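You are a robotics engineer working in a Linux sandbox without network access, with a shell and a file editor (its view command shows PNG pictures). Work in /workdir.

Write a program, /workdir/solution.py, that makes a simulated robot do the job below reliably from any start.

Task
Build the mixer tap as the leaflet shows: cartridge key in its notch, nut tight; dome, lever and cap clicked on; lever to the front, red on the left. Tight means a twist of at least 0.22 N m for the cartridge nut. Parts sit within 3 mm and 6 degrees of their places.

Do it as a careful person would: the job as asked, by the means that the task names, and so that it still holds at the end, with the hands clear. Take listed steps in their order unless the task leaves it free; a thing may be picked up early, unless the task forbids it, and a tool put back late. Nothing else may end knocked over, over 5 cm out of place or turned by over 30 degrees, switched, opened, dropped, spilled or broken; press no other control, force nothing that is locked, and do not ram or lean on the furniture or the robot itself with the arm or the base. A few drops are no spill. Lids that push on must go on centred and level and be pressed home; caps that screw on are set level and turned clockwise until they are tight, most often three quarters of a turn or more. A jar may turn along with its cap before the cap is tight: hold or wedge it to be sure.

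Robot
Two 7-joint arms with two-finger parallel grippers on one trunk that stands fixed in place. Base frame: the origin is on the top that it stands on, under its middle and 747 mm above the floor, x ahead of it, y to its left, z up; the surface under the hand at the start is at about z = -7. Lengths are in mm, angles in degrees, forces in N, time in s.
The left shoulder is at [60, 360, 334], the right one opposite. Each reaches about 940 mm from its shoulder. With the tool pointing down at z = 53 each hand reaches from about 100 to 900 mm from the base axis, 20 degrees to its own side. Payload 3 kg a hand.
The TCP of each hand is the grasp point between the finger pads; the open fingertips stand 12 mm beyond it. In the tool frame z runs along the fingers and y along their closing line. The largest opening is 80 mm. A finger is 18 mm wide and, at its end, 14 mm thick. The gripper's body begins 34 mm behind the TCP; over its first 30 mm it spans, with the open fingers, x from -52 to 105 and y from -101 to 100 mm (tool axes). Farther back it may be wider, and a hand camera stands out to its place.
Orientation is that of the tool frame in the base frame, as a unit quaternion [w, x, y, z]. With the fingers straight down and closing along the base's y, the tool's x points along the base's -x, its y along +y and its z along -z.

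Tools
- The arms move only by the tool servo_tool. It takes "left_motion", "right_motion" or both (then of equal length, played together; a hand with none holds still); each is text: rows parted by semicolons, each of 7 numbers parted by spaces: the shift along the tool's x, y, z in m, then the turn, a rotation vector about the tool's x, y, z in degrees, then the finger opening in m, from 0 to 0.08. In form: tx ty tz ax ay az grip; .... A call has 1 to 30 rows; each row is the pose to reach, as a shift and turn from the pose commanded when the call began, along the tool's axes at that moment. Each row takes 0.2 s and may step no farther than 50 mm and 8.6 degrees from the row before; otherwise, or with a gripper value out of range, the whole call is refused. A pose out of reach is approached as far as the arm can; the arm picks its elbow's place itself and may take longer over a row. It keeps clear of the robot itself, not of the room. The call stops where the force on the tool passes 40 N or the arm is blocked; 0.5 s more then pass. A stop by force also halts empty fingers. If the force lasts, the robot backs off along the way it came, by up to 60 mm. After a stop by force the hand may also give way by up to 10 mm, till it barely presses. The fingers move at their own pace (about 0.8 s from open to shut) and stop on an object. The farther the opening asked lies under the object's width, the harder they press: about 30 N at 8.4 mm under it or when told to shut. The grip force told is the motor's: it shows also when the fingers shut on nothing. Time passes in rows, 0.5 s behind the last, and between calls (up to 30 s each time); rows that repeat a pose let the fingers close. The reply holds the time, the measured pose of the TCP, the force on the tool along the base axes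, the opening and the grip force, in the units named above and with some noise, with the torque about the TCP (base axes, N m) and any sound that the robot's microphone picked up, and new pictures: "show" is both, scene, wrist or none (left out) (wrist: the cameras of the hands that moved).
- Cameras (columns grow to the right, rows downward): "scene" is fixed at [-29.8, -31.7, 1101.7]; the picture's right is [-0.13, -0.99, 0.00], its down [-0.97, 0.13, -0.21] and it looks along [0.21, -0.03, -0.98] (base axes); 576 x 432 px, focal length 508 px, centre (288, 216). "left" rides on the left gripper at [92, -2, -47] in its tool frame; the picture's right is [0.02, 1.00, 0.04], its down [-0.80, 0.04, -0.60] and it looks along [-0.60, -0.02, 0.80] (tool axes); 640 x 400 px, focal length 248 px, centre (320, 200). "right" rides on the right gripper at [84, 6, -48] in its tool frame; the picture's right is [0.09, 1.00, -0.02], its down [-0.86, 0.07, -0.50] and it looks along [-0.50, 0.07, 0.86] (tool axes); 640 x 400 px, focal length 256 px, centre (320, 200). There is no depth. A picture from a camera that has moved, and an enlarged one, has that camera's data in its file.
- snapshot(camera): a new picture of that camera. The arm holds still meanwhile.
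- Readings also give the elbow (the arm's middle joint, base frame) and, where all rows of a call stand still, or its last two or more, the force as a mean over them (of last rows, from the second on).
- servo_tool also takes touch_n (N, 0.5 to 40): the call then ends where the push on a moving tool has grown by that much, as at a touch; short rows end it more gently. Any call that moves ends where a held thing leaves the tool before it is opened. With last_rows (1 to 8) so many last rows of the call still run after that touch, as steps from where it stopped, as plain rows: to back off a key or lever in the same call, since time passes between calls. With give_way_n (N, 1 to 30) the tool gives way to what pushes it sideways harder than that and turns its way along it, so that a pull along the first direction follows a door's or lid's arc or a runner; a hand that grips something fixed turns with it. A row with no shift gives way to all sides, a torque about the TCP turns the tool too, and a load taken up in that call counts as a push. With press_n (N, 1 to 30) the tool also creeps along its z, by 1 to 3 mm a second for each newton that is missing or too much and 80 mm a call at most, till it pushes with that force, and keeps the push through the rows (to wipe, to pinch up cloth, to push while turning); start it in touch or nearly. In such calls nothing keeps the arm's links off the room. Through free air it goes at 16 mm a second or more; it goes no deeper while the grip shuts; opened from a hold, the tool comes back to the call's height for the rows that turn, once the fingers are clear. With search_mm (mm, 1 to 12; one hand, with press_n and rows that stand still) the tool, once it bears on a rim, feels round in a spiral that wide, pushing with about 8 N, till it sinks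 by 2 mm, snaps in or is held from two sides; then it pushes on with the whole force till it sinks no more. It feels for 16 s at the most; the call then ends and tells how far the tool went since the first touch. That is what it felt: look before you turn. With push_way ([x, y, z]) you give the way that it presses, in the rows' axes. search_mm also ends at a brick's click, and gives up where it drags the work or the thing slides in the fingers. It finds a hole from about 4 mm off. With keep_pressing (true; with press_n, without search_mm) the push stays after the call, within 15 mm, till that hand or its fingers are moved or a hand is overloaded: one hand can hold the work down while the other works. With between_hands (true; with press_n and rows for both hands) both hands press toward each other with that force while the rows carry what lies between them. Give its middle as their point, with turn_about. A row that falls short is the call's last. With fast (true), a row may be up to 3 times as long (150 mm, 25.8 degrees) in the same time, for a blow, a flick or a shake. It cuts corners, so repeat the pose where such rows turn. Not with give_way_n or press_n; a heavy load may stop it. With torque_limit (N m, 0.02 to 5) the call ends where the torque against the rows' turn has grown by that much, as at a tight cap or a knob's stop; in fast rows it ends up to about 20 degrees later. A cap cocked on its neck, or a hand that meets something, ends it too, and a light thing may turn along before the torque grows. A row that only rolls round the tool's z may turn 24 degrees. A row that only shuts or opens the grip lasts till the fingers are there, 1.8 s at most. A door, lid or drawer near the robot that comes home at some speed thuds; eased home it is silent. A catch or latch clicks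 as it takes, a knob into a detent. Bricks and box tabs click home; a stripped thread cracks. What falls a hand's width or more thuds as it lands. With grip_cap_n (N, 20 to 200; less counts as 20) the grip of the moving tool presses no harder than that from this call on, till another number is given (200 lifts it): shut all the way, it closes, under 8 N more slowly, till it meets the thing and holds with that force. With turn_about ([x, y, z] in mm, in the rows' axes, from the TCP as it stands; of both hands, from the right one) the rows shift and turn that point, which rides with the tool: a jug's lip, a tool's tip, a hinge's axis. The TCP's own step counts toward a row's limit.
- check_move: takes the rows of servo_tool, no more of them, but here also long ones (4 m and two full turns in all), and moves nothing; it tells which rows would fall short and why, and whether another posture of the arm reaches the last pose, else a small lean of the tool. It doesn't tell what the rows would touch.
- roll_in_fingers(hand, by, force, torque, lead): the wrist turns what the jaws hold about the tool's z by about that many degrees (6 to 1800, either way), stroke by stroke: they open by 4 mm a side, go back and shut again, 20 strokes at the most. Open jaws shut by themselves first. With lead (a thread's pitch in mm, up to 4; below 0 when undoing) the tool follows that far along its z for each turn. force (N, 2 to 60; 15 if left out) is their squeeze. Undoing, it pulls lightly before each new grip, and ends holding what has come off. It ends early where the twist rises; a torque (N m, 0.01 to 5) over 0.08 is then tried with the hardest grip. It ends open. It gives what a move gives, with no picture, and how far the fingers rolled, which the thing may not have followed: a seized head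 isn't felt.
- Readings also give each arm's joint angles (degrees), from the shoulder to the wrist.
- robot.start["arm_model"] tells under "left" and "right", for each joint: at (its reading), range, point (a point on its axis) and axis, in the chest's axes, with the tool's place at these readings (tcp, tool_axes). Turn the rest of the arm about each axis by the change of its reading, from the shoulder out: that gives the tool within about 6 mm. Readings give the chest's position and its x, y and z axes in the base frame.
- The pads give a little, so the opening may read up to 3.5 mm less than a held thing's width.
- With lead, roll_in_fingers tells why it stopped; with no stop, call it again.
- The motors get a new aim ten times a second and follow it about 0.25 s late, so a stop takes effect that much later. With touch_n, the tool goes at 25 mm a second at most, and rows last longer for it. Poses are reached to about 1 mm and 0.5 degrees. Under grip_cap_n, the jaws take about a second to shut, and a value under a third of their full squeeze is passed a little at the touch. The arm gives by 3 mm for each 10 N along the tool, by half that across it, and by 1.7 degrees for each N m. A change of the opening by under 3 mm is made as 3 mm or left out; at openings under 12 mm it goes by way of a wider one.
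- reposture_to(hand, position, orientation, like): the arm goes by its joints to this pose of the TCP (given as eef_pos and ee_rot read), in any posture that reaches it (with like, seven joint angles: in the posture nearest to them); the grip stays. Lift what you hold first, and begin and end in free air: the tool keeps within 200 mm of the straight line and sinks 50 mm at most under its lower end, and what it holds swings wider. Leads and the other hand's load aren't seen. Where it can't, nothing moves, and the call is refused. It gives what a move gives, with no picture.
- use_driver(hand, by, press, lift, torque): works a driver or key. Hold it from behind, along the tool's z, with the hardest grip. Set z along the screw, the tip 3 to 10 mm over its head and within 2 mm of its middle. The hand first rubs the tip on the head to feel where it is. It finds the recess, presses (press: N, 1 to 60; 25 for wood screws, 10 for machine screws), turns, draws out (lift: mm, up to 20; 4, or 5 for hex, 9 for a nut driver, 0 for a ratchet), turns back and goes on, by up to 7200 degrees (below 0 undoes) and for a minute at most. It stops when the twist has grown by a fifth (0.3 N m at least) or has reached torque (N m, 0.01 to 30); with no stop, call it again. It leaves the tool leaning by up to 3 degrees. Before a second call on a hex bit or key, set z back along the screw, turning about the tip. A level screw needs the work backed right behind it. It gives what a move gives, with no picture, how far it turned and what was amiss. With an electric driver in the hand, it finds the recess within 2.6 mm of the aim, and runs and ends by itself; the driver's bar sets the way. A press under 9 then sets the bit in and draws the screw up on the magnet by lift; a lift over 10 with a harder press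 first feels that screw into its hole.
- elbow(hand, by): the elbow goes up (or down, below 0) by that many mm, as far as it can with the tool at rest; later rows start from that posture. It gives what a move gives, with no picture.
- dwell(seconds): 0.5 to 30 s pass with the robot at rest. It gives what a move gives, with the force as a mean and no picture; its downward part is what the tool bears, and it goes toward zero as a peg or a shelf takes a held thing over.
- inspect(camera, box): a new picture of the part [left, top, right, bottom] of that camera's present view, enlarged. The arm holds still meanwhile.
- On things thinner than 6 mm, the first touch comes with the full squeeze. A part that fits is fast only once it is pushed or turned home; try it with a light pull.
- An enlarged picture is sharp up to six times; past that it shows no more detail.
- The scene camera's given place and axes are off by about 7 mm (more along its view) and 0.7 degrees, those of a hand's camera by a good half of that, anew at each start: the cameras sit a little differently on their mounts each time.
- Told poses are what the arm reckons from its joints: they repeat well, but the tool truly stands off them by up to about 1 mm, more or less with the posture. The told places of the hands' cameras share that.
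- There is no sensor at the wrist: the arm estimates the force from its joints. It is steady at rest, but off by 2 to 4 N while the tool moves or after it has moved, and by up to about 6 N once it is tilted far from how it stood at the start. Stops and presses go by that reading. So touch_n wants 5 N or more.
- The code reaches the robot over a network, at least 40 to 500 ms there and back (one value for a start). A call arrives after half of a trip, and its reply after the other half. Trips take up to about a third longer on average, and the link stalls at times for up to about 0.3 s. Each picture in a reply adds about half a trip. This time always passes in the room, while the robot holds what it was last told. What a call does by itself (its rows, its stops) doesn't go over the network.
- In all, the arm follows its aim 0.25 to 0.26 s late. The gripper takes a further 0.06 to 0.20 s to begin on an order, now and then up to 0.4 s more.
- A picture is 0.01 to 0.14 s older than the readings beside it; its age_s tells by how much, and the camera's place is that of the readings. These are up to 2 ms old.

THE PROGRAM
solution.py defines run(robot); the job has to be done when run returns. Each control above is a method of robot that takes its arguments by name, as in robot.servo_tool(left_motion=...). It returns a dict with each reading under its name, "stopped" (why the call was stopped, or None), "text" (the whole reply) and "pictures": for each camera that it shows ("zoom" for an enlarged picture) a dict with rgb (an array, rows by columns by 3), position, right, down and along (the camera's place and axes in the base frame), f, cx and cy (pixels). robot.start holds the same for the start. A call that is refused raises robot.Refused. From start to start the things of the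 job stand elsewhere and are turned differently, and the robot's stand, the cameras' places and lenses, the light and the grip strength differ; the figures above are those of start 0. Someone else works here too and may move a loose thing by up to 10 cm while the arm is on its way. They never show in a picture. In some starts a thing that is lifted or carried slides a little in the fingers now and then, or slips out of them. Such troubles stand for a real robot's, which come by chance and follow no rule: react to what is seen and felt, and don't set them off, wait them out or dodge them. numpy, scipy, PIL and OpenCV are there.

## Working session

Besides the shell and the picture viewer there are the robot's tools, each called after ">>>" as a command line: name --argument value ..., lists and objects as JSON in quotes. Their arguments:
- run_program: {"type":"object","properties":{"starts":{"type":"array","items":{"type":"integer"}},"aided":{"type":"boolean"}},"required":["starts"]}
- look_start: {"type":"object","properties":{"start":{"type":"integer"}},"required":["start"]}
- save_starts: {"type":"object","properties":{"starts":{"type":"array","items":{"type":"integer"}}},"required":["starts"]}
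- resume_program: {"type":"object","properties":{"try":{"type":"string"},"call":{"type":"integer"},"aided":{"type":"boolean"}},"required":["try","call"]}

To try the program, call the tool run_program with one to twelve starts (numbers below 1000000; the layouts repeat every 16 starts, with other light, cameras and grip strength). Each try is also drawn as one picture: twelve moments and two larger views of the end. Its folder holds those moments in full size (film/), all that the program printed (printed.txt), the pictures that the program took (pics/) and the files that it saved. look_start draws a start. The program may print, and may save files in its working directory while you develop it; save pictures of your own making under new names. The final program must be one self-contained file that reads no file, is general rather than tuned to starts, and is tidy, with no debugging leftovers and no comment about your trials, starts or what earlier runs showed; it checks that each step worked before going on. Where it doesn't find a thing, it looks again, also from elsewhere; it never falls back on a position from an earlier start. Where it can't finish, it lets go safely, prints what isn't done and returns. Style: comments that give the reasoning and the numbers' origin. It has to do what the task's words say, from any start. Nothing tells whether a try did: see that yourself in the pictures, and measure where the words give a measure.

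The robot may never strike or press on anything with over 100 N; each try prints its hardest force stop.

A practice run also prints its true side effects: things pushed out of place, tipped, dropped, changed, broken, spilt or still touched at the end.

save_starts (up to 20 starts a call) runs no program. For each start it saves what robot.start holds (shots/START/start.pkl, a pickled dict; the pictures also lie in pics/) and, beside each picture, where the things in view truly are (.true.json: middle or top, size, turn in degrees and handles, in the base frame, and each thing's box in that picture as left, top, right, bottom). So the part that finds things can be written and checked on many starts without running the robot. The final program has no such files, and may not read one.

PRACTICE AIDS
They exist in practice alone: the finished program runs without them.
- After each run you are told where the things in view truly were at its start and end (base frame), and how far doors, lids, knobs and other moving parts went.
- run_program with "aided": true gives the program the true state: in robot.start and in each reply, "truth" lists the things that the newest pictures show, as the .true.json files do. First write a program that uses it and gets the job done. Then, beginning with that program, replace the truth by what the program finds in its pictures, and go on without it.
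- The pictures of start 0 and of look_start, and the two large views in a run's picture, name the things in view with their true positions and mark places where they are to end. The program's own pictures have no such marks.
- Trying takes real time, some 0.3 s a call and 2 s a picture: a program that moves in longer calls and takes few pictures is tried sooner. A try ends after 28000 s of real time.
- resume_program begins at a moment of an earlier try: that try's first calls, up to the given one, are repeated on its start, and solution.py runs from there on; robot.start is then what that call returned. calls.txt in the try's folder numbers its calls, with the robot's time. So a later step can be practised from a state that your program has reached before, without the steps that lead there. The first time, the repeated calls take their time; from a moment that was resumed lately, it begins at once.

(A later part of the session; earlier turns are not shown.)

```bash
cd /workdir && wc -l src/*.py && ls dev bak
```

```text
    87 src/1_head.py
   141 src/2_shapes.py
   376 src/3_vision.py
   332 src/4_survey.py
   293 src/5_arm.py
   319 src/6_bench.py
   652 src/7_job.py
  2200 total
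bak:
src_029
src_032
src_034
src_036
src_039
src_040
src_041
src_043
src_a

dev:
ba.py
body1.py
build.py
cal.pkl
data.py
deta.pkl
detb.pkl
fits14.pkl
geo2.py
guard.py
l.sh
lib0.py
m.png
mkdata.py
mont.py
notch.py
padgeo.py
prof.py
py
rec.py
scenes0.png
scenes1.png
scenes2.png
scenes3.png
show.py
sol.py
st.py
sub.py
sum.sh
surveys.pkl
t1.py
t_cap2.py
t_det.py
t_drops.py
t_fb.py
t_ground.py
t_key.py
t_loc.py
t_ly.py
t_pad.py
t_pad2.py
t_plan.py
t_plan2.py
t_post.py
t_press.py
t_prof.py
t_prof2.py
t_rep.py
t_seek.py
t_slides.py
t_x.py
tr.sh
v.py
vis0.py
vs.py
x1.py
x2.py
x3.py
x4.py
x5.py
x_survey.py
xput.py
```

```bash
cd /workdir && cat src/1_head.py src/2_shapes.py src/3_vision.py
```

```text
"""Builds the mixer tap of the leaflet with a two-armed robot.

Each hand first calibrates its camera on its own finger pads. The table is then surveyed from
above, and the nine parts are fitted in the leaflet's order. Every part is measured by matching
a model of its edges to close pictures: before the grip, in the hand, and again in its seat.

Lengths are in mm, angles in degrees, forces in N. Poses are 4 x 4 matrices in the base frame.
"""
import contextlib
import functools
import itertools
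import re
from dataclasses import dataclass, field, replace

import cv2
import numpy as np
from scipy.ndimage import maximum_filter1d
from scipy.spatial import cKDTree
from scipy.spatial.transform import Rotation


# --------------------------------------------------------------------------------------------
# Poses
# --------------------------------------------------------------------------------------------

def shift(x=0.0, y=0.0, z=0.0):
    pose = np.eye(4)
    pose[:3, 3] = x, y, z
    return pose


def turn(x=0.0, y=0.0, z=0.0):
    """The turn by a rotation vector."""
    pose = np.eye(4)
    pose[:3, :3] = cv2.Rodrigues(np.radians([float(x), float(y), float(z)]))[0]
    return pose


def placed(pose, position):
    """The same orientation at another position."""
    pose = pose.copy()
    pose[:3, 3] = position
    return pose


def raised(pose, by):
    return shift(z=by) @ pose


def inverse(pose):
    return np.linalg.inv(pose)


def apply(pose, points):
    return np.asarray(points, float) @ pose[:3, :3].T + pose[:3, 3]


def rotation_vector(pose):
    return Rotation.from_matrix(pose[:3, :3]).as_rotvec(degrees=True)


def unit(vectors):
    return vectors / (np.linalg.norm(vectors, axis=-1, keepdims=True) + 1e-12)


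def heading(vector):
    return float(np.degrees(np.arctan2(vector[1], vector[0])))


def wrap(angle):
    return (angle + 180.0) % 360.0 - 180.0


def lean(pose):
    """The angle between a pose's z axis and the vertical."""
    return float(np.degrees(np.arccos(np.clip(pose[2, 2], -1.0, 1.0))))


def gap(a, b):
    """The distance between two poses as seen from above."""
    return float(np.linalg.norm(a[:2, 3] - b[:2, 3]))


class Trouble(Exception):
    """A step didn't work out; it may be tried again."""


# --------------------------------------------------------------------------------------------
# The parts' shapes
# --------------------------------------------------------------------------------------------

def around(radius, z, count=16, start=0.0, end=360.0):
    """Points on a level arc."""
    angles = np.radians(start + (np.arange(count) + 0.5) * (end - start) / count)
    return np.c_[radius * np.cos(angles), radius * np.sin(angles), np.full(count, float(z))]


def between(a, b, count=8):
    return np.linspace(np.array(a, float), np.array(b, float), count)


def mirrored(*lines):
    """Lines together with their images across the plane y = 0."""
    return [(np.multiply(a, (1, s, 1)), np.multiply(b, (1, s, 1)))
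            for a, b in lines for s in (1, -1)]


@dataclass
class Shape:
    """What shows of a part. Its origin is the middle of its main top face, z is its axis and x
    points to its one-sided feature (notch, tube, key, handle, red half).

    The sizes were triangulated from close pictures. All parts of a kit share one scale, which
    is measured on the tap's body.
    """
    height: float                                  # from its foot up to the origin
    circles: list                                  # edges: (radius, z[, x]), the two plainest first
    solids: list                                   # (inner radius, outer radius, bottom, top)
    colours: list                                  # (name, points), the same all round
    lines: list = field(default_factory=list)      # straight edges: (end, end)
    rods: list = field(default_factory=list)       # cylinders seen in outline: (end, end, radius)
    marks: list = field(default_factory=list)      # (name, points) that tell where x points
    limb: list = field(default_factory=list)       # balls (middle, radius) round what sticks out
    rests: dict = field(default_factory=dict)      # by the rolls about x at which it can lie: x's dip
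    fallen: dict = field(default_factory=dict)     # more edges, which show once it has fallen over


SHAPES = {
    'base': Shape(
        height=31.0,
        circles=[],
        solids=[(0, 21.0, 0.0, 65.0)],
        colours=[('white', around(36.0, 0.0))],
        lines=mirrored(((49.2, 5, -1), (49.2, 65, -1)), ((-49.2, 5, -1), (-49.2, 65, -1)),
                       ((-40, 73.8, -1), (40, 73.8, -1))),
        marks=[('white', np.r_[between((-38, 64, 0), (38, 64, 0)), between((-38, -64, 0), (38, -64, 0))])]),
    'body': Shape(
        height=96.3,
        circles=[(20.7, -1.0), (17.7, -1.1), (20.0, 0.0), (18.8, 0.0)],
        solids=[(17.7, 20.7, -60.0, -0.5)],
        colours=[('reddish', around(12.0, 0.0)), ('reddish', around(19.3, 0.0)),
                 ('white', around(36.0, -65.0))],
        lines=mirrored(((17.4, 3.5, -1.5), (17.4, 3.5, -11.0)),
                       ((18.3, 3.5, 0.0), (19.9, 3.5, 0.0))),
        rods=[((0, 0, -3), (0, 0, -55), 20.7)]),
    'ring': Shape(
        height=6.2,
        circles=[(25.7, 0.0), (21.15, -1.1), (25.7, -6.2), (21.15, -5.1)],
        solids=[(21.15, 25.7, -6.2, 0.0)],
        colours=[('white', around(23.7, 0.0)), ('lit', around(8.0, 0.0)),
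                 ('ground', around(32.0, -6.0))]),
    'spout': Shape(
        height=35.5,
        circles=[(25.65, 0.0), (21.2, -1.2), (22.05, 0.0), (21.15, -34.3)],
        solids=[(21.15, 25.65, -35.5, 0.0)],
        colours=[('other', around(23.8, 0.0)), ('ground', around(32.0, 0.0)),
                 ('ground', around(15.0, 0.0))],
        rods=[((38, 0, -16.9), (92, 0, 5.8), 8.8)],
        marks=[('grey', between((40, 0, -14), (72, 0, -1))), ('grey', between((78, 0, 2), (110, 0, 10))),
               ('ground', np.r_[between((45, 15, -14), (110, 15, 8)),
                                between((45, -15, -14), (110, -15, 8))])],
        limb=[((35, 0, -18), 11), ((50, 0, -12), 11), ((65, 0, -6), 11), ((80, 0, 1), 11),
              ((95, 0, 10), 11), ((110, 0, 12), 11), ((121, 0, 5), 12), ((121, 0, -1), 12)],
        rests={0: 13, 90: 6, -90: 6, 180: -10},
        fallen=dict(circles=[(25.65, -35.5), (22.05, -35.5), (11.5, -12.0, 120.5)],
                    rods=[((120.5, 0, 1), (120.5, 0, -11), 9.3)])),
    'cartridge': Shape(
        height=33.8,
        circles=[(17.3, 0.0), (11.4, 12.8), (17.45, -21.3), (17.45, -26.7), (17.2, -33.3)],
        solids=[(0, 17.3, -33.8, 0.0), (0, 11.4, 0.0, 12.8), (0, 6.0, 12.8, 30.0)],
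        colours=[('blue', around(14.6, 0.0)), ('white', around(9.0, 12.8))],
        lines=mirrored(((15.9, 2.6, 0), (20.3, 2.6, 0)), ((20.7, 0.2, 0), (20.7, 2.2, 0)),
                       ((15.5, 0.2, 0), (15.5, 2.2, 0))),
        rods=[((0, 0, -2), (0, 0, -31), 17.3)],
        marks=[('warm', around(1.3, 0.0, 6) + (18.1, 0, 0))],
        rests={0: 0, 90: 0},
        fallen=dict(rods=[((0, 0, 1), (0, 0, 12), 11.4), ((0, 0, 14), (0, 0, 29), 5.3)])),
    'nut': Shape(
        height=17.7,
        circles=[(23.3, 0.0), (12.15, -1.2), (12.95, 0.0), (12.15, -3.0), (23.3, -17.7)],
        solids=[(12.15, 23.3, -3.0, 0.0), (21.0, 23.3, -17.7, -2.0)],
        colours=[('reddish', around(15.0, 0.0)), ('reddish', around(21.0, 0.0)),
                 ('ground', around(31.0, -17.0))],
        rests={0: 0, 180: 0},
        fallen=dict(circles=[(21.2, -17.7)])),
    'stop': Shape(
        height=7.8,
        circles=[(16.3, 0.0), (11.8, -0.9), (12.6, 0.0), (16.3, -7.8), (11.8, -6.8)],
        solids=[(11.8, 16.3, -7.8, 0.0)],
        colours=[('red', around(14.3, 0.0))]),
    'dome': Shape(
        height=27.3,
        circles=[(17.1, 0.0), (17.1, -10.0), (26.6, -27.3)],
        solids=[(17.1, 21.5, -10.0, 0.0), (21.0, 25.0, -10.0, -4.0), (23.6, 26.6, -27.3, -8.0)],
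        colours=[('grey', around(19.5, 0.0)), ('ground', around(34.0, -27.0))],
        rods=[((0, 0, -11), (0, 0, -26), 26.6)],
        rests={0: 0, 180: 0},
        fallen=dict(circles=[(23.8, -27.3)])),
    'lever': Shape(
        height=27.1,
        circles=[(19.2, 0.0), (9.2, -0.8), (10.2, 0.0), (22.7, -4.0)],
        solids=[(9.2, 19.2, -8.0, 0.0), (7.3, 22.7, -27.1, -4.0)],
        colours=[('grey', around(14.5, 0.0)), ('ground', around(31.0, -27.0, 12, 50, 310))],
        lines=mirrored(((28, 11.35, -3.1), (82, 8.5, 3.5)), ((87.9, 0.5, 3.5), (87.9, 5, 3.5))),
        marks=[('grey', between((30, 4, -2), (82, 4, 4))),
               ('grey', between((30, -4, -2), (82, -4, 4)))],
        limb=[((32, 0, -4), 12), ((48, 0, -2), 11.5), ((64, 0, 0), 11), ((79, 0, 1), 10.5)],
        rests={0: 0, 90: 9, -90: 9, 180: -3},
        fallen=dict(circles=[(22.7, -27.1), (7.3, -27.1)],
                    lines=mirrored(((28, 10.3, -9.7), (82, 7.5, -0.5))))),
    'cap': Shape(
        height=13.0,
        circles=[(7.6, 0.0), (8.6, -0.3), (8.8, -12.2)],
        solids=[(0, 8.8, -13.0, 0.0)],
        colours=[('other', around(4.5, 0.0)), ('ground', around(15.0, -13.0))],
        lines=mirrored(((0, 0.4, 0), (0, 6.8, 0))),
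        rods=[((0, 0, -1.5), (0, 0, -11.5), 8.8)],
        marks=[('reddish', around(4.5, 0.0, 12, -85, 85)), ('bluish', around(4.5, 0.0, 12, 95, 265))],
        rests={0: 0, 90: 0, 180: 0}),
}

# A finger pad's plainest edges in the tool frame, with y counted from its gripping face: its
# two seams with the light finger, its upper rear edge, and the outline of its rounded tip.
PAD_EDGES = [((8.75, 9.42, -4.0), (8.75, 9.42, 8.5)), ((-7.5, 8.03, -5.5), (7.5, 8.03, -5.5)),
             ((-8.75, 0.8, -5.13), (-8.75, 7.4, -5.13)), ((7.7, 1.5, 10.96), (7.7, 8.6, 10.96))]
TIP = 12.0  # the fingertips beyond the TCP


# --------------------------------------------------------------------------------------------
# Pictures, and matching shapes to them
# --------------------------------------------------------------------------------------------

SEEN = 0.5  # the share of a shape's edges that has to be found; chance gives 0.2 to 0.4


def ramp(value, low, high):
    return np.clip((value - low) / (high - low), 0.0, 1.0)


def sample(image, pixels):
    """An image's values between its pixels; zero outside of it."""
    flat = pixels.reshape(-1, 2).astype(np.float32)
    table = np.resize(flat, (-(-len(flat) // 512), 512, 2))  # remap wants short rows
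    values = cv2.remap(image, table, None, cv2.INTER_LINEAR).reshape(table.size // 2, -1)
    return values[:len(flat)].reshape(*pixels.shape[:-1], values.shape[1])


def slopes_of(image):
    return [cv2.Sobel(image, -1, *order, scale=1 / 8) for order in ((1, 0), (0, 1))]


def chroma(rgb):
    """Red and blue against green, as logarithms: shade and exposure hardly change them."""
    return np.log((rgb[..., ::2] + 8.0) / (rgb[..., 1:2] + 8.0))


class View:
    """A picture from a hand's camera, with the poses of the camera and of the fingers."""

    def __init__(self, rgb, focal, centre, camera, tool, opening, palette):
        self.image = cv2.GaussianBlur(rgb.astype(np.float32), (0, 0), 0.9)
        self.size = np.array(rgb.shape[1::-1])
        self.focal, self.centre = focal, np.array(centre) - 0.5
        self.camera, self.eye = camera, camera[:3, 3]
        self.tool, self.opening, self.palette = tool, opening, palette
        self.slopes = slopes_of(self.image)
        self.kept = {}

    def grain(self, blur):
        if blur not in self.kept:
            self.kept[blur] = grain(*self.slopes, blur)
        return self.kept[blur]

    def painted(self, name):
        """How well each pixel has that colour, from 0 to 1."""
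        if name not in self.kept:
            self.kept[name] = (255 * self.palette.rate(name, self.image)).astype(np.uint8)
        return self.kept[name] / np.float32(255)

    def moved(self, motion):
        """Takes the view into another frame."""
        self.camera, self.tool = motion @ self.camera, motion @ self.tool
        self.eye = self.camera[:3, 3]
        return self

    def project(self, points):
        local = (points - self.eye) @ self.camera[:3, :3]
        return self.centre + self.focal * local[..., :2] / np.maximum(local[..., 2:], 1.0)

    def pixel_size(self, point):
        return max((point - self.eye) @ self.camera[:3, 2], 1.0) / self.focal

    def on_level(self, points, z):
        """Where the lines of sight through these points meet a level plane."""
        rays = points - self.eye
        return self.eye + rays * (z - self.eye[2]) / rays[..., 2:]

    def trace(self, points, tangents):
        """The pixels of points on edges, and the normals of the edges there."""
        pixels = self.project(points)
        along = unit(self.project(points + 0.01 * tangents) - pixels)
        return pixels, along[..., ::-1] * (1, -1)

    def covers(self, points):
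        pixels = self.project(points)
        return np.all((pixels > 3) & (pixels < self.size - 4), axis=-1)

    def shows(self, points):
        """Which points lie in the picture and not behind a finger."""
        inside = self.covers(points)
        local, eye = apply(inverse(self.tool), points), apply(inverse(self.tool), self.eye)
        for x in (-9.5, -5.0, 0.0, 5.0, 9.5):
            part = (x - eye[0]) / (local[..., :1] - eye[0] + 1e-9)
            crossing = eye + part * (local - eye)
            y, z = abs(crossing[..., 1]) - self.opening / 2, crossing[..., 2]
            slant = np.clip(-0.65 * (z + 6), 0, 12)  # above the pad the finger bends outward
            finger = np.where(z > -6.3, (y > -1) & (y < 15), (y > 6.5) & (y < 17 + slant))
            inside &= ~(finger & (z < TIP + 1) & (part[..., 0] > 0) & (part[..., 0] < 1.01))
        return inside

    def clear(self):
        """The pixels that look past the fingers."""
        pixels = np.mgrid[1.5:self.size[0]:4, 1.5:self.size[1]:4].T
        rays = np.dstack([(pixels - self.centre) / self.focal, np.ones(pixels.shape[:2])])
        return cv2.resize(self.shows(apply(self.camera, 500 * rays)).astype(np.float32), self.size)

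    def colour(self, name, points):
        """How well the colours at these points fit a name, from 0 to 1."""
        return self.palette.rate(name, sample(self.image, self.project(points)))


class Palette:
    """Names for colours under one camera's cast."""

    def __init__(self, view):
        """Takes white from the fingers' light sides, and the top's green from the bulk of it."""
        sides = np.array([(9, side * (view.opening / 2 + 12), z)
                          for side in (1, -1) for z in range(-4, 8)])
        white = sample(view.image, view.project(apply(view.tool, sides)))
        self.white = np.median(chroma(white), axis=0)
        top = np.mgrid[150:450:10, -400:400:10, 0:1].reshape(3, -1).T
        top = sample(view.image, view.project(top[view.shows(top)]))
        self.green = np.median(chroma(top), axis=0) - self.white
        self.brightness = np.median(top[:, 1])

    def rate(self, name, rgb):
        """How well colours fit a name, from 0 to 1."""
        tint = chroma(rgb) - self.white
        red, blue = np.moveaxis(tint, -1, 0)
        # The top's green deepens in shadows. No part is green, save where chrome mirrors it.
        depth = np.clip(tint @ self.green / (self.green @ self.green), 0.9, 2.0)
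        off = np.linalg.norm(tint - depth[..., None] * self.green, axis=-1) / depth
        other = ramp(off / np.linalg.norm(self.green), 0.3, 0.6)
        light = rgb[..., 1] / self.brightness
        warm = ramp(red - blue, 0.12, 0.3) * ramp(red + blue, 0.3, 0.1)  # brass, copper, wood
        return {
            'green': lambda: 1 - other,
            'other': lambda: other,
            'warm': lambda: warm,
            'ground': lambda: np.maximum(1 - other, warm),
            'lit': lambda: np.maximum(1 - other, warm) * ramp(light, 0.5, 0.8),
            'grey': lambda: other * ramp(np.hypot(red, blue), 0.32, 0.2),
            'white': lambda: other * ramp(np.hypot(red, blue), 0.22, 0.12) * ramp(light, 0.55, 0.85),
            'red': lambda: ramp(red, 0.08, 0.3) * ramp(red + blue, 0.03, 0.2),
            'blue': lambda: ramp(blue, 0.03, 0.15) * ramp(red, 0.1, -0.05),
            # Glare leaves little of a colour, but it still tells the redder from the bluer.
            'reddish': lambda: 0.5 + 0.5 * np.tanh((red - blue) / 0.1),
            'bluish': lambda: 0.5 - 0.5 * np.tanh((red - blue) / 0.1),
        }[name]()


def grain(slope_x, slope_y, blur, floor=2.5):
    """The direction of the edges at each pixel as (cos, sin) of twice its angle, so that light
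    to dark and dark to light count alike. Slopes under the floor are taken for noise."""
    xx, yy, xy = (np.einsum('ijk,ijk->ij', a, b) for a, b in
                  ((slope_x, slope_x), (slope_y, slope_y), (slope_x, slope_y)))
    power = xx + yy
    # Dividing by the strongest slope nearby keeps strong edges as narrow as weak ones.
    norm = cv2.dilate(power, np.ones((5, 5), np.uint8)) + np.float32(3 * floor ** 2)
    field_ = np.dstack([(xx - yy) / norm, 2 * xy / norm])
    return cv2.GaussianBlur(field_, (0, 0), blur) * np.float32(np.hypot(1.0, blur / 0.8))


def doubled(normals):
    x, y = normals[..., 0], normals[..., 1]
    return np.stack([x * x - y * y, 2 * x * y], axis=-1)


def along_lines(lines, spacing):
    """Points and tangents along straight edges."""
    points, tangents = [np.zeros((0, 3))], [np.zeros((0, 3))]
    for a, b in lines:
        count = int(np.clip(np.linalg.norm(np.subtract(b, a)) / spacing, 4, 24))
        points.append(between(a, b, count))
        tangents.append(np.tile(unit(np.subtract(b, a)), (count, 1)))
    return np.vstack(points), np.vstack(tangents)


class Model:
    """A shape at the kit's scale. `screens` are what may hide it."""

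    def __init__(self, kind, scale, screens=(), round_only=False, fallen=False):
        shape = SHAPES[kind]
        if fallen:
            shape = replace(shape, **{name: getattr(shape, name) + more
                                      for name, more in shape.fallen.items()})
        self.kind, self.shape, self.scale = kind, shape, scale
        self.screens, self.round_only = screens, round_only
        self.height = scale * self.shape.height
        self.radius = scale * max(solid[1] for solid in self.shape.solids)
        self.reach = max([self.radius] + [scale * (ball[0] + r) for ball, r in self.shape.limb])

    def world(self, pose, points):
        return apply(pose, self.scale * np.asarray(points, float))

    def rims(self):
        """Points round its core, in its own frame."""
        return self.scale * np.vstack([around(outer, z) for _, outer, *ends in self.shape.solids
                                       for z in ends])

    def hull(self):
        """Points round its core, and then round its limb."""
        ball = np.r_[around(1, 0, 4), np.eye(3), -np.eye(3)]
        return np.vstack([self.rims] + [self.scale * (middle + radius * ball)
                                        for middle, radius in self.shape.limb])

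    def crest(self, pose):
        """Points on what faces up. Everywhere else chrome mirrors the green of the top."""
        up = pose[2, :3]
        points = [middle + (radius - 2) * up * (0, 1, 0) for middle, radius in self.shape.limb]
        for inner, outer, bottom, top in self.shape.solids:
            if abs(up[2]) > 0.7:
                points.append(around((inner + outer) / 2, top if up[2] > 0 else bottom))
            else:
                points += [around(outer, z, 5, heading(up) - 50, heading(up) + 50)
                           for z in (bottom + 2, top - 2)]
        return self.world(pose, np.vstack(points))

    def hides(self, pose, eye, points):
        local, eye = (apply(inverse(pose), p) / self.scale for p in (points, eye))
        steps = np.r_[0:12:1.0, 12:70:2.0]
        way = local[:, None] + unit(eye - local)[:, None] * steps[:, None]
        radius, z = np.hypot(way[..., 0], way[..., 1]), way[..., 2]
        hidden = np.zeros(len(points), bool)
        for inner, outer, bottom, top in self.shape.solids:
            hidden |= np.any((radius > inner + 0.4 * (inner > 0)) & (radius < outer - 0.2)
                             & (z > bottom + 0.1) & (z < top - 0.5), axis=1)
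        return hidden

    def visible(self, view, pose, points):
        seen = view.shows(points) & ~self.hides(pose, view.eye, points)
        for screen in self.screens:
            seen &= ~screen.hides(view.eye, points)
        return seen

    def straight_edges(self, view, pose):
        """Points and tangents, in the shape's frame, of its lines and of its rods' outlines."""
        eye = apply(inverse(pose), view.eye) / self.scale
        lines = [] if self.round_only else list(self.shape.lines)
        for a, b, radius in self.shape.rods:
            if not (self.round_only and a[0]):
                aside = radius * unit(np.cross(np.subtract(b, a), eye - a))
                lines += [(a + aside, b + aside), (a - aside, b - aside)]
        return along_lines(lines, 1.5)

    def edges(self, view, pose):
        """Points and tangents of the edges that this view shows."""
        points, tangents = ([part] for part in self.straight_edges(view, pose))
        for radius, z, *x in self.shape.circles:
            points.append(apply(shift(*x), around(radius, z, 60)))
            tangents.append(around(1.0, 0.0, 60, 90, 450))
        points = self.world(pose, np.vstack(points))
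        seen = self.visible(view, pose, points)
        return points[seen], np.vstack(tangents)[seen] @ pose[:3, :3].T

    def colour_fit(self, view, pose, patches):
        """How well the patches that show have their colours; None if none shows."""
        rates = []
        for name, points in patches:
            points = self.world(pose, points)
            seen = self.visible(view, pose, points)
            if seen.any():
                rates.append(view.colour(name, points[seen]).mean())
        return float(np.prod(0.2 + 0.8 * np.array(rates))) if rates else None


class Pads:
    """The two finger pads as a model, with the tool frame for its own."""

    @staticmethod
    def edges(view, pose):
        out = np.array([0, view.opening / 2, 0])
        points, tangents = along_lines(mirrored(*[(a + out, b + out) for a, b in PAD_EDGES]), 0.6)
        points = apply(pose, points)
        seen = view.covers(points)
        return points[seen], tangents[seen] @ pose[:3, :3].T


def nearest_edges(view, pixels, normals, reach):
    """For each pixel, the offset along its normal to the likeliest edge, and if there is one."""
    offsets = np.linspace(-reach - 1, reach + 1, 2 * int(np.ceil(2 * reach)) + 5)
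    way = pixels[:, None] + offsets[:, None] * normals[:, None]
    slope_x, slope_y = (sample(slope, way) for slope in view.slopes)
    nx, ny = normals[:, None, :1], normals[:, None, 1:]
    across = np.linalg.norm(slope_x * nx + slope_y * ny, axis=-1)
    along = np.linalg.norm(slope_x * ny - slope_y * nx, axis=-1)[:, 1:-1]
    before, here, after = across[:, :-2], across[:, 1:-1], across[:, 2:]
    peaks = (here > before) & (here >= after) & (here > 2.5) & (here > 2 * along)
    merit = peaks * np.sqrt(np.minimum(here, 16)) * np.exp(-(offsets[1:-1] / reach) ** 2)
    best = np.arange(len(pixels)), merit.argmax(axis=1)
    bend = np.minimum(before[best] - 2 * here[best] + after[best], -1e-6)
    finer = np.clip(0.5 * (before[best] - after[best]) / bend, -1, 1) * (offsets[1] - offsets[0])
    return offsets[1:-1][best[1]] + finer, peaks[best] * ramp(here[best], 2.0, 6.0)


def refine(views, model, pose, slack, reaches=(1.4, 0.9, 0.5, 0.35, 0.35), anchor=None,
           axes=np.eye(3)):
    """Moves a model's edges onto the pictures' edges by robust least squares.

    `slack` is how far the pose may be off the anchor, along and about the given axes.
    Returns the pose and the share of the model's edges that were found in place.
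    """
    anchor = pose if anchor is None else anchor
    hold = 1 / np.maximum(slack, 1e-3) ** 2
    share = 0.0
    for reach in reaches:
        off = np.r_[(pose - anchor)[:3, 3] @ axes, rotation_vector(pose @ inverse(anchor)) @ axes]
        matrix, vector = np.diag(hold), -hold * off
        found, count = 0.0, 0
        for view in views:
            points, tangents = model.edges(view, pose)
            if not len(points):
                continue
            size = view.pixel_size(pose[:3, 3])
            pixels, normals = view.trace(points, tangents)
            offsets, trust = nearest_edges(view, pixels, normals, max(reach / size, 1.5))
            motions = [axis + 0 * points for axis in axes.T]
            motions += [np.radians(np.cross(axis, points - pose[:3, 3])) for axis in axes.T]
            slopes = np.stack([np.sum((view.project(points + 0.01 * m) - pixels) * normals, 1)
                               for m in motions], axis=1) * 100
            # Neighbouring points err alike, so each counts as if it were good to 0.4 mm only.
            weights = trust / (1 + (offsets / max(0.4 * reach / size, 0.7)) ** 2) * (size / 0.4) ** 2
            matrix += slopes.T @ (slopes * weights[:, None])
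            vector += slopes.T @ (offsets * weights)
            found += np.sum(trust * (abs(offsets) < max(0.25 / size, 0.8)))
            count += len(points)
        step = axes @ np.linalg.solve(matrix, vector).reshape(2, 3).T
        pose = placed(turn(*step[:, 1]) @ pose, pose[:3, 3] + step[:, 0])
        share = found / max(count, 40)
    return pose, share


def agreement(view, points, tangents, shifts, tolerance):
    """For each shift of some edges, the share of them that runs along edges of the picture."""
    if not len(points):
        return np.zeros(len(shifts))
    blur = np.clip(tolerance / view.pixel_size(points[0]), 0.7, 11)
    seen = sample(view.grain(1.4 ** round(np.log(blur) / np.log(1.4))),
                  view.project(points + shifts[:, None]))
    agree = np.einsum('ijk,jk->ij', seen, doubled(view.trace(points, tangents)[1]))
    return np.minimum(agree, 1.0).sum(axis=1) / max(len(points), 20)


def match(views, model, guesses, span, slack, step=0.8, keep=4, axes=np.eye(3)):
    """The best fit of a model near any of the guessed poses; `span` is how far to look along
    the axes. Returns what `refine` returns."""
    grids = [np.arange(-(s // step), s // step + 1) * step for s in span]
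    shifts = np.stack(np.meshgrid(*grids), -1).reshape(-1, 3) @ axes.T
    scores = np.array([sum(agreement(view, *(part[::2] for part in model.edges(view, guess)),
                                     shifts, step / 2) for view in views) for guess in guesses])
    fits = []
    for _ in range(keep):
        i, j = np.unravel_index(scores.argmax(), scores.shape)
        start = placed(guesses[i], guesses[i][:3, 3] + shifts[j])
        fits.append(refine(views, model, start, slack, anchor=guesses[i], axes=axes))
        scores[i, np.linalg.norm(shifts - shifts[j], axis=1) < 2.5] = -np.inf
    return max(fits, key=lambda fit: fit[1])


def turned(pose, span=180):
    """A pose turned about its own z in small steps, up to that far either way."""
    return [pose @ turn(z=yaw) for yaw in range(-span, span + 1, 2)]


def best_turn(views, model, guesses):
    """The guess at which a part's one-sided feature fits best, and how well, from 0 to 1."""
    def merit(pose):
        rates = []
        for view in views:
            colour = model.colour_fit(view, pose, model.shape.marks)
            points, tangents = model.straight_edges(view, pose)
            points = model.world(pose, points)
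            seen = model.visible(view, pose, points)
            edges = agreement(view, points[seen], tangents[seen] @ pose[:3, :3].T,
                              np.zeros((1, 3)), 0.02 * model.reach)[0]
            if colour is not None or seen.any():
                rates.append(edges if colour is None else (colour + edges) / 2)
        return np.mean(rates) if rates else 0.0
    return max(((pose, merit(pose)) for pose in guesses), key=lambda fit: fit[1])
```

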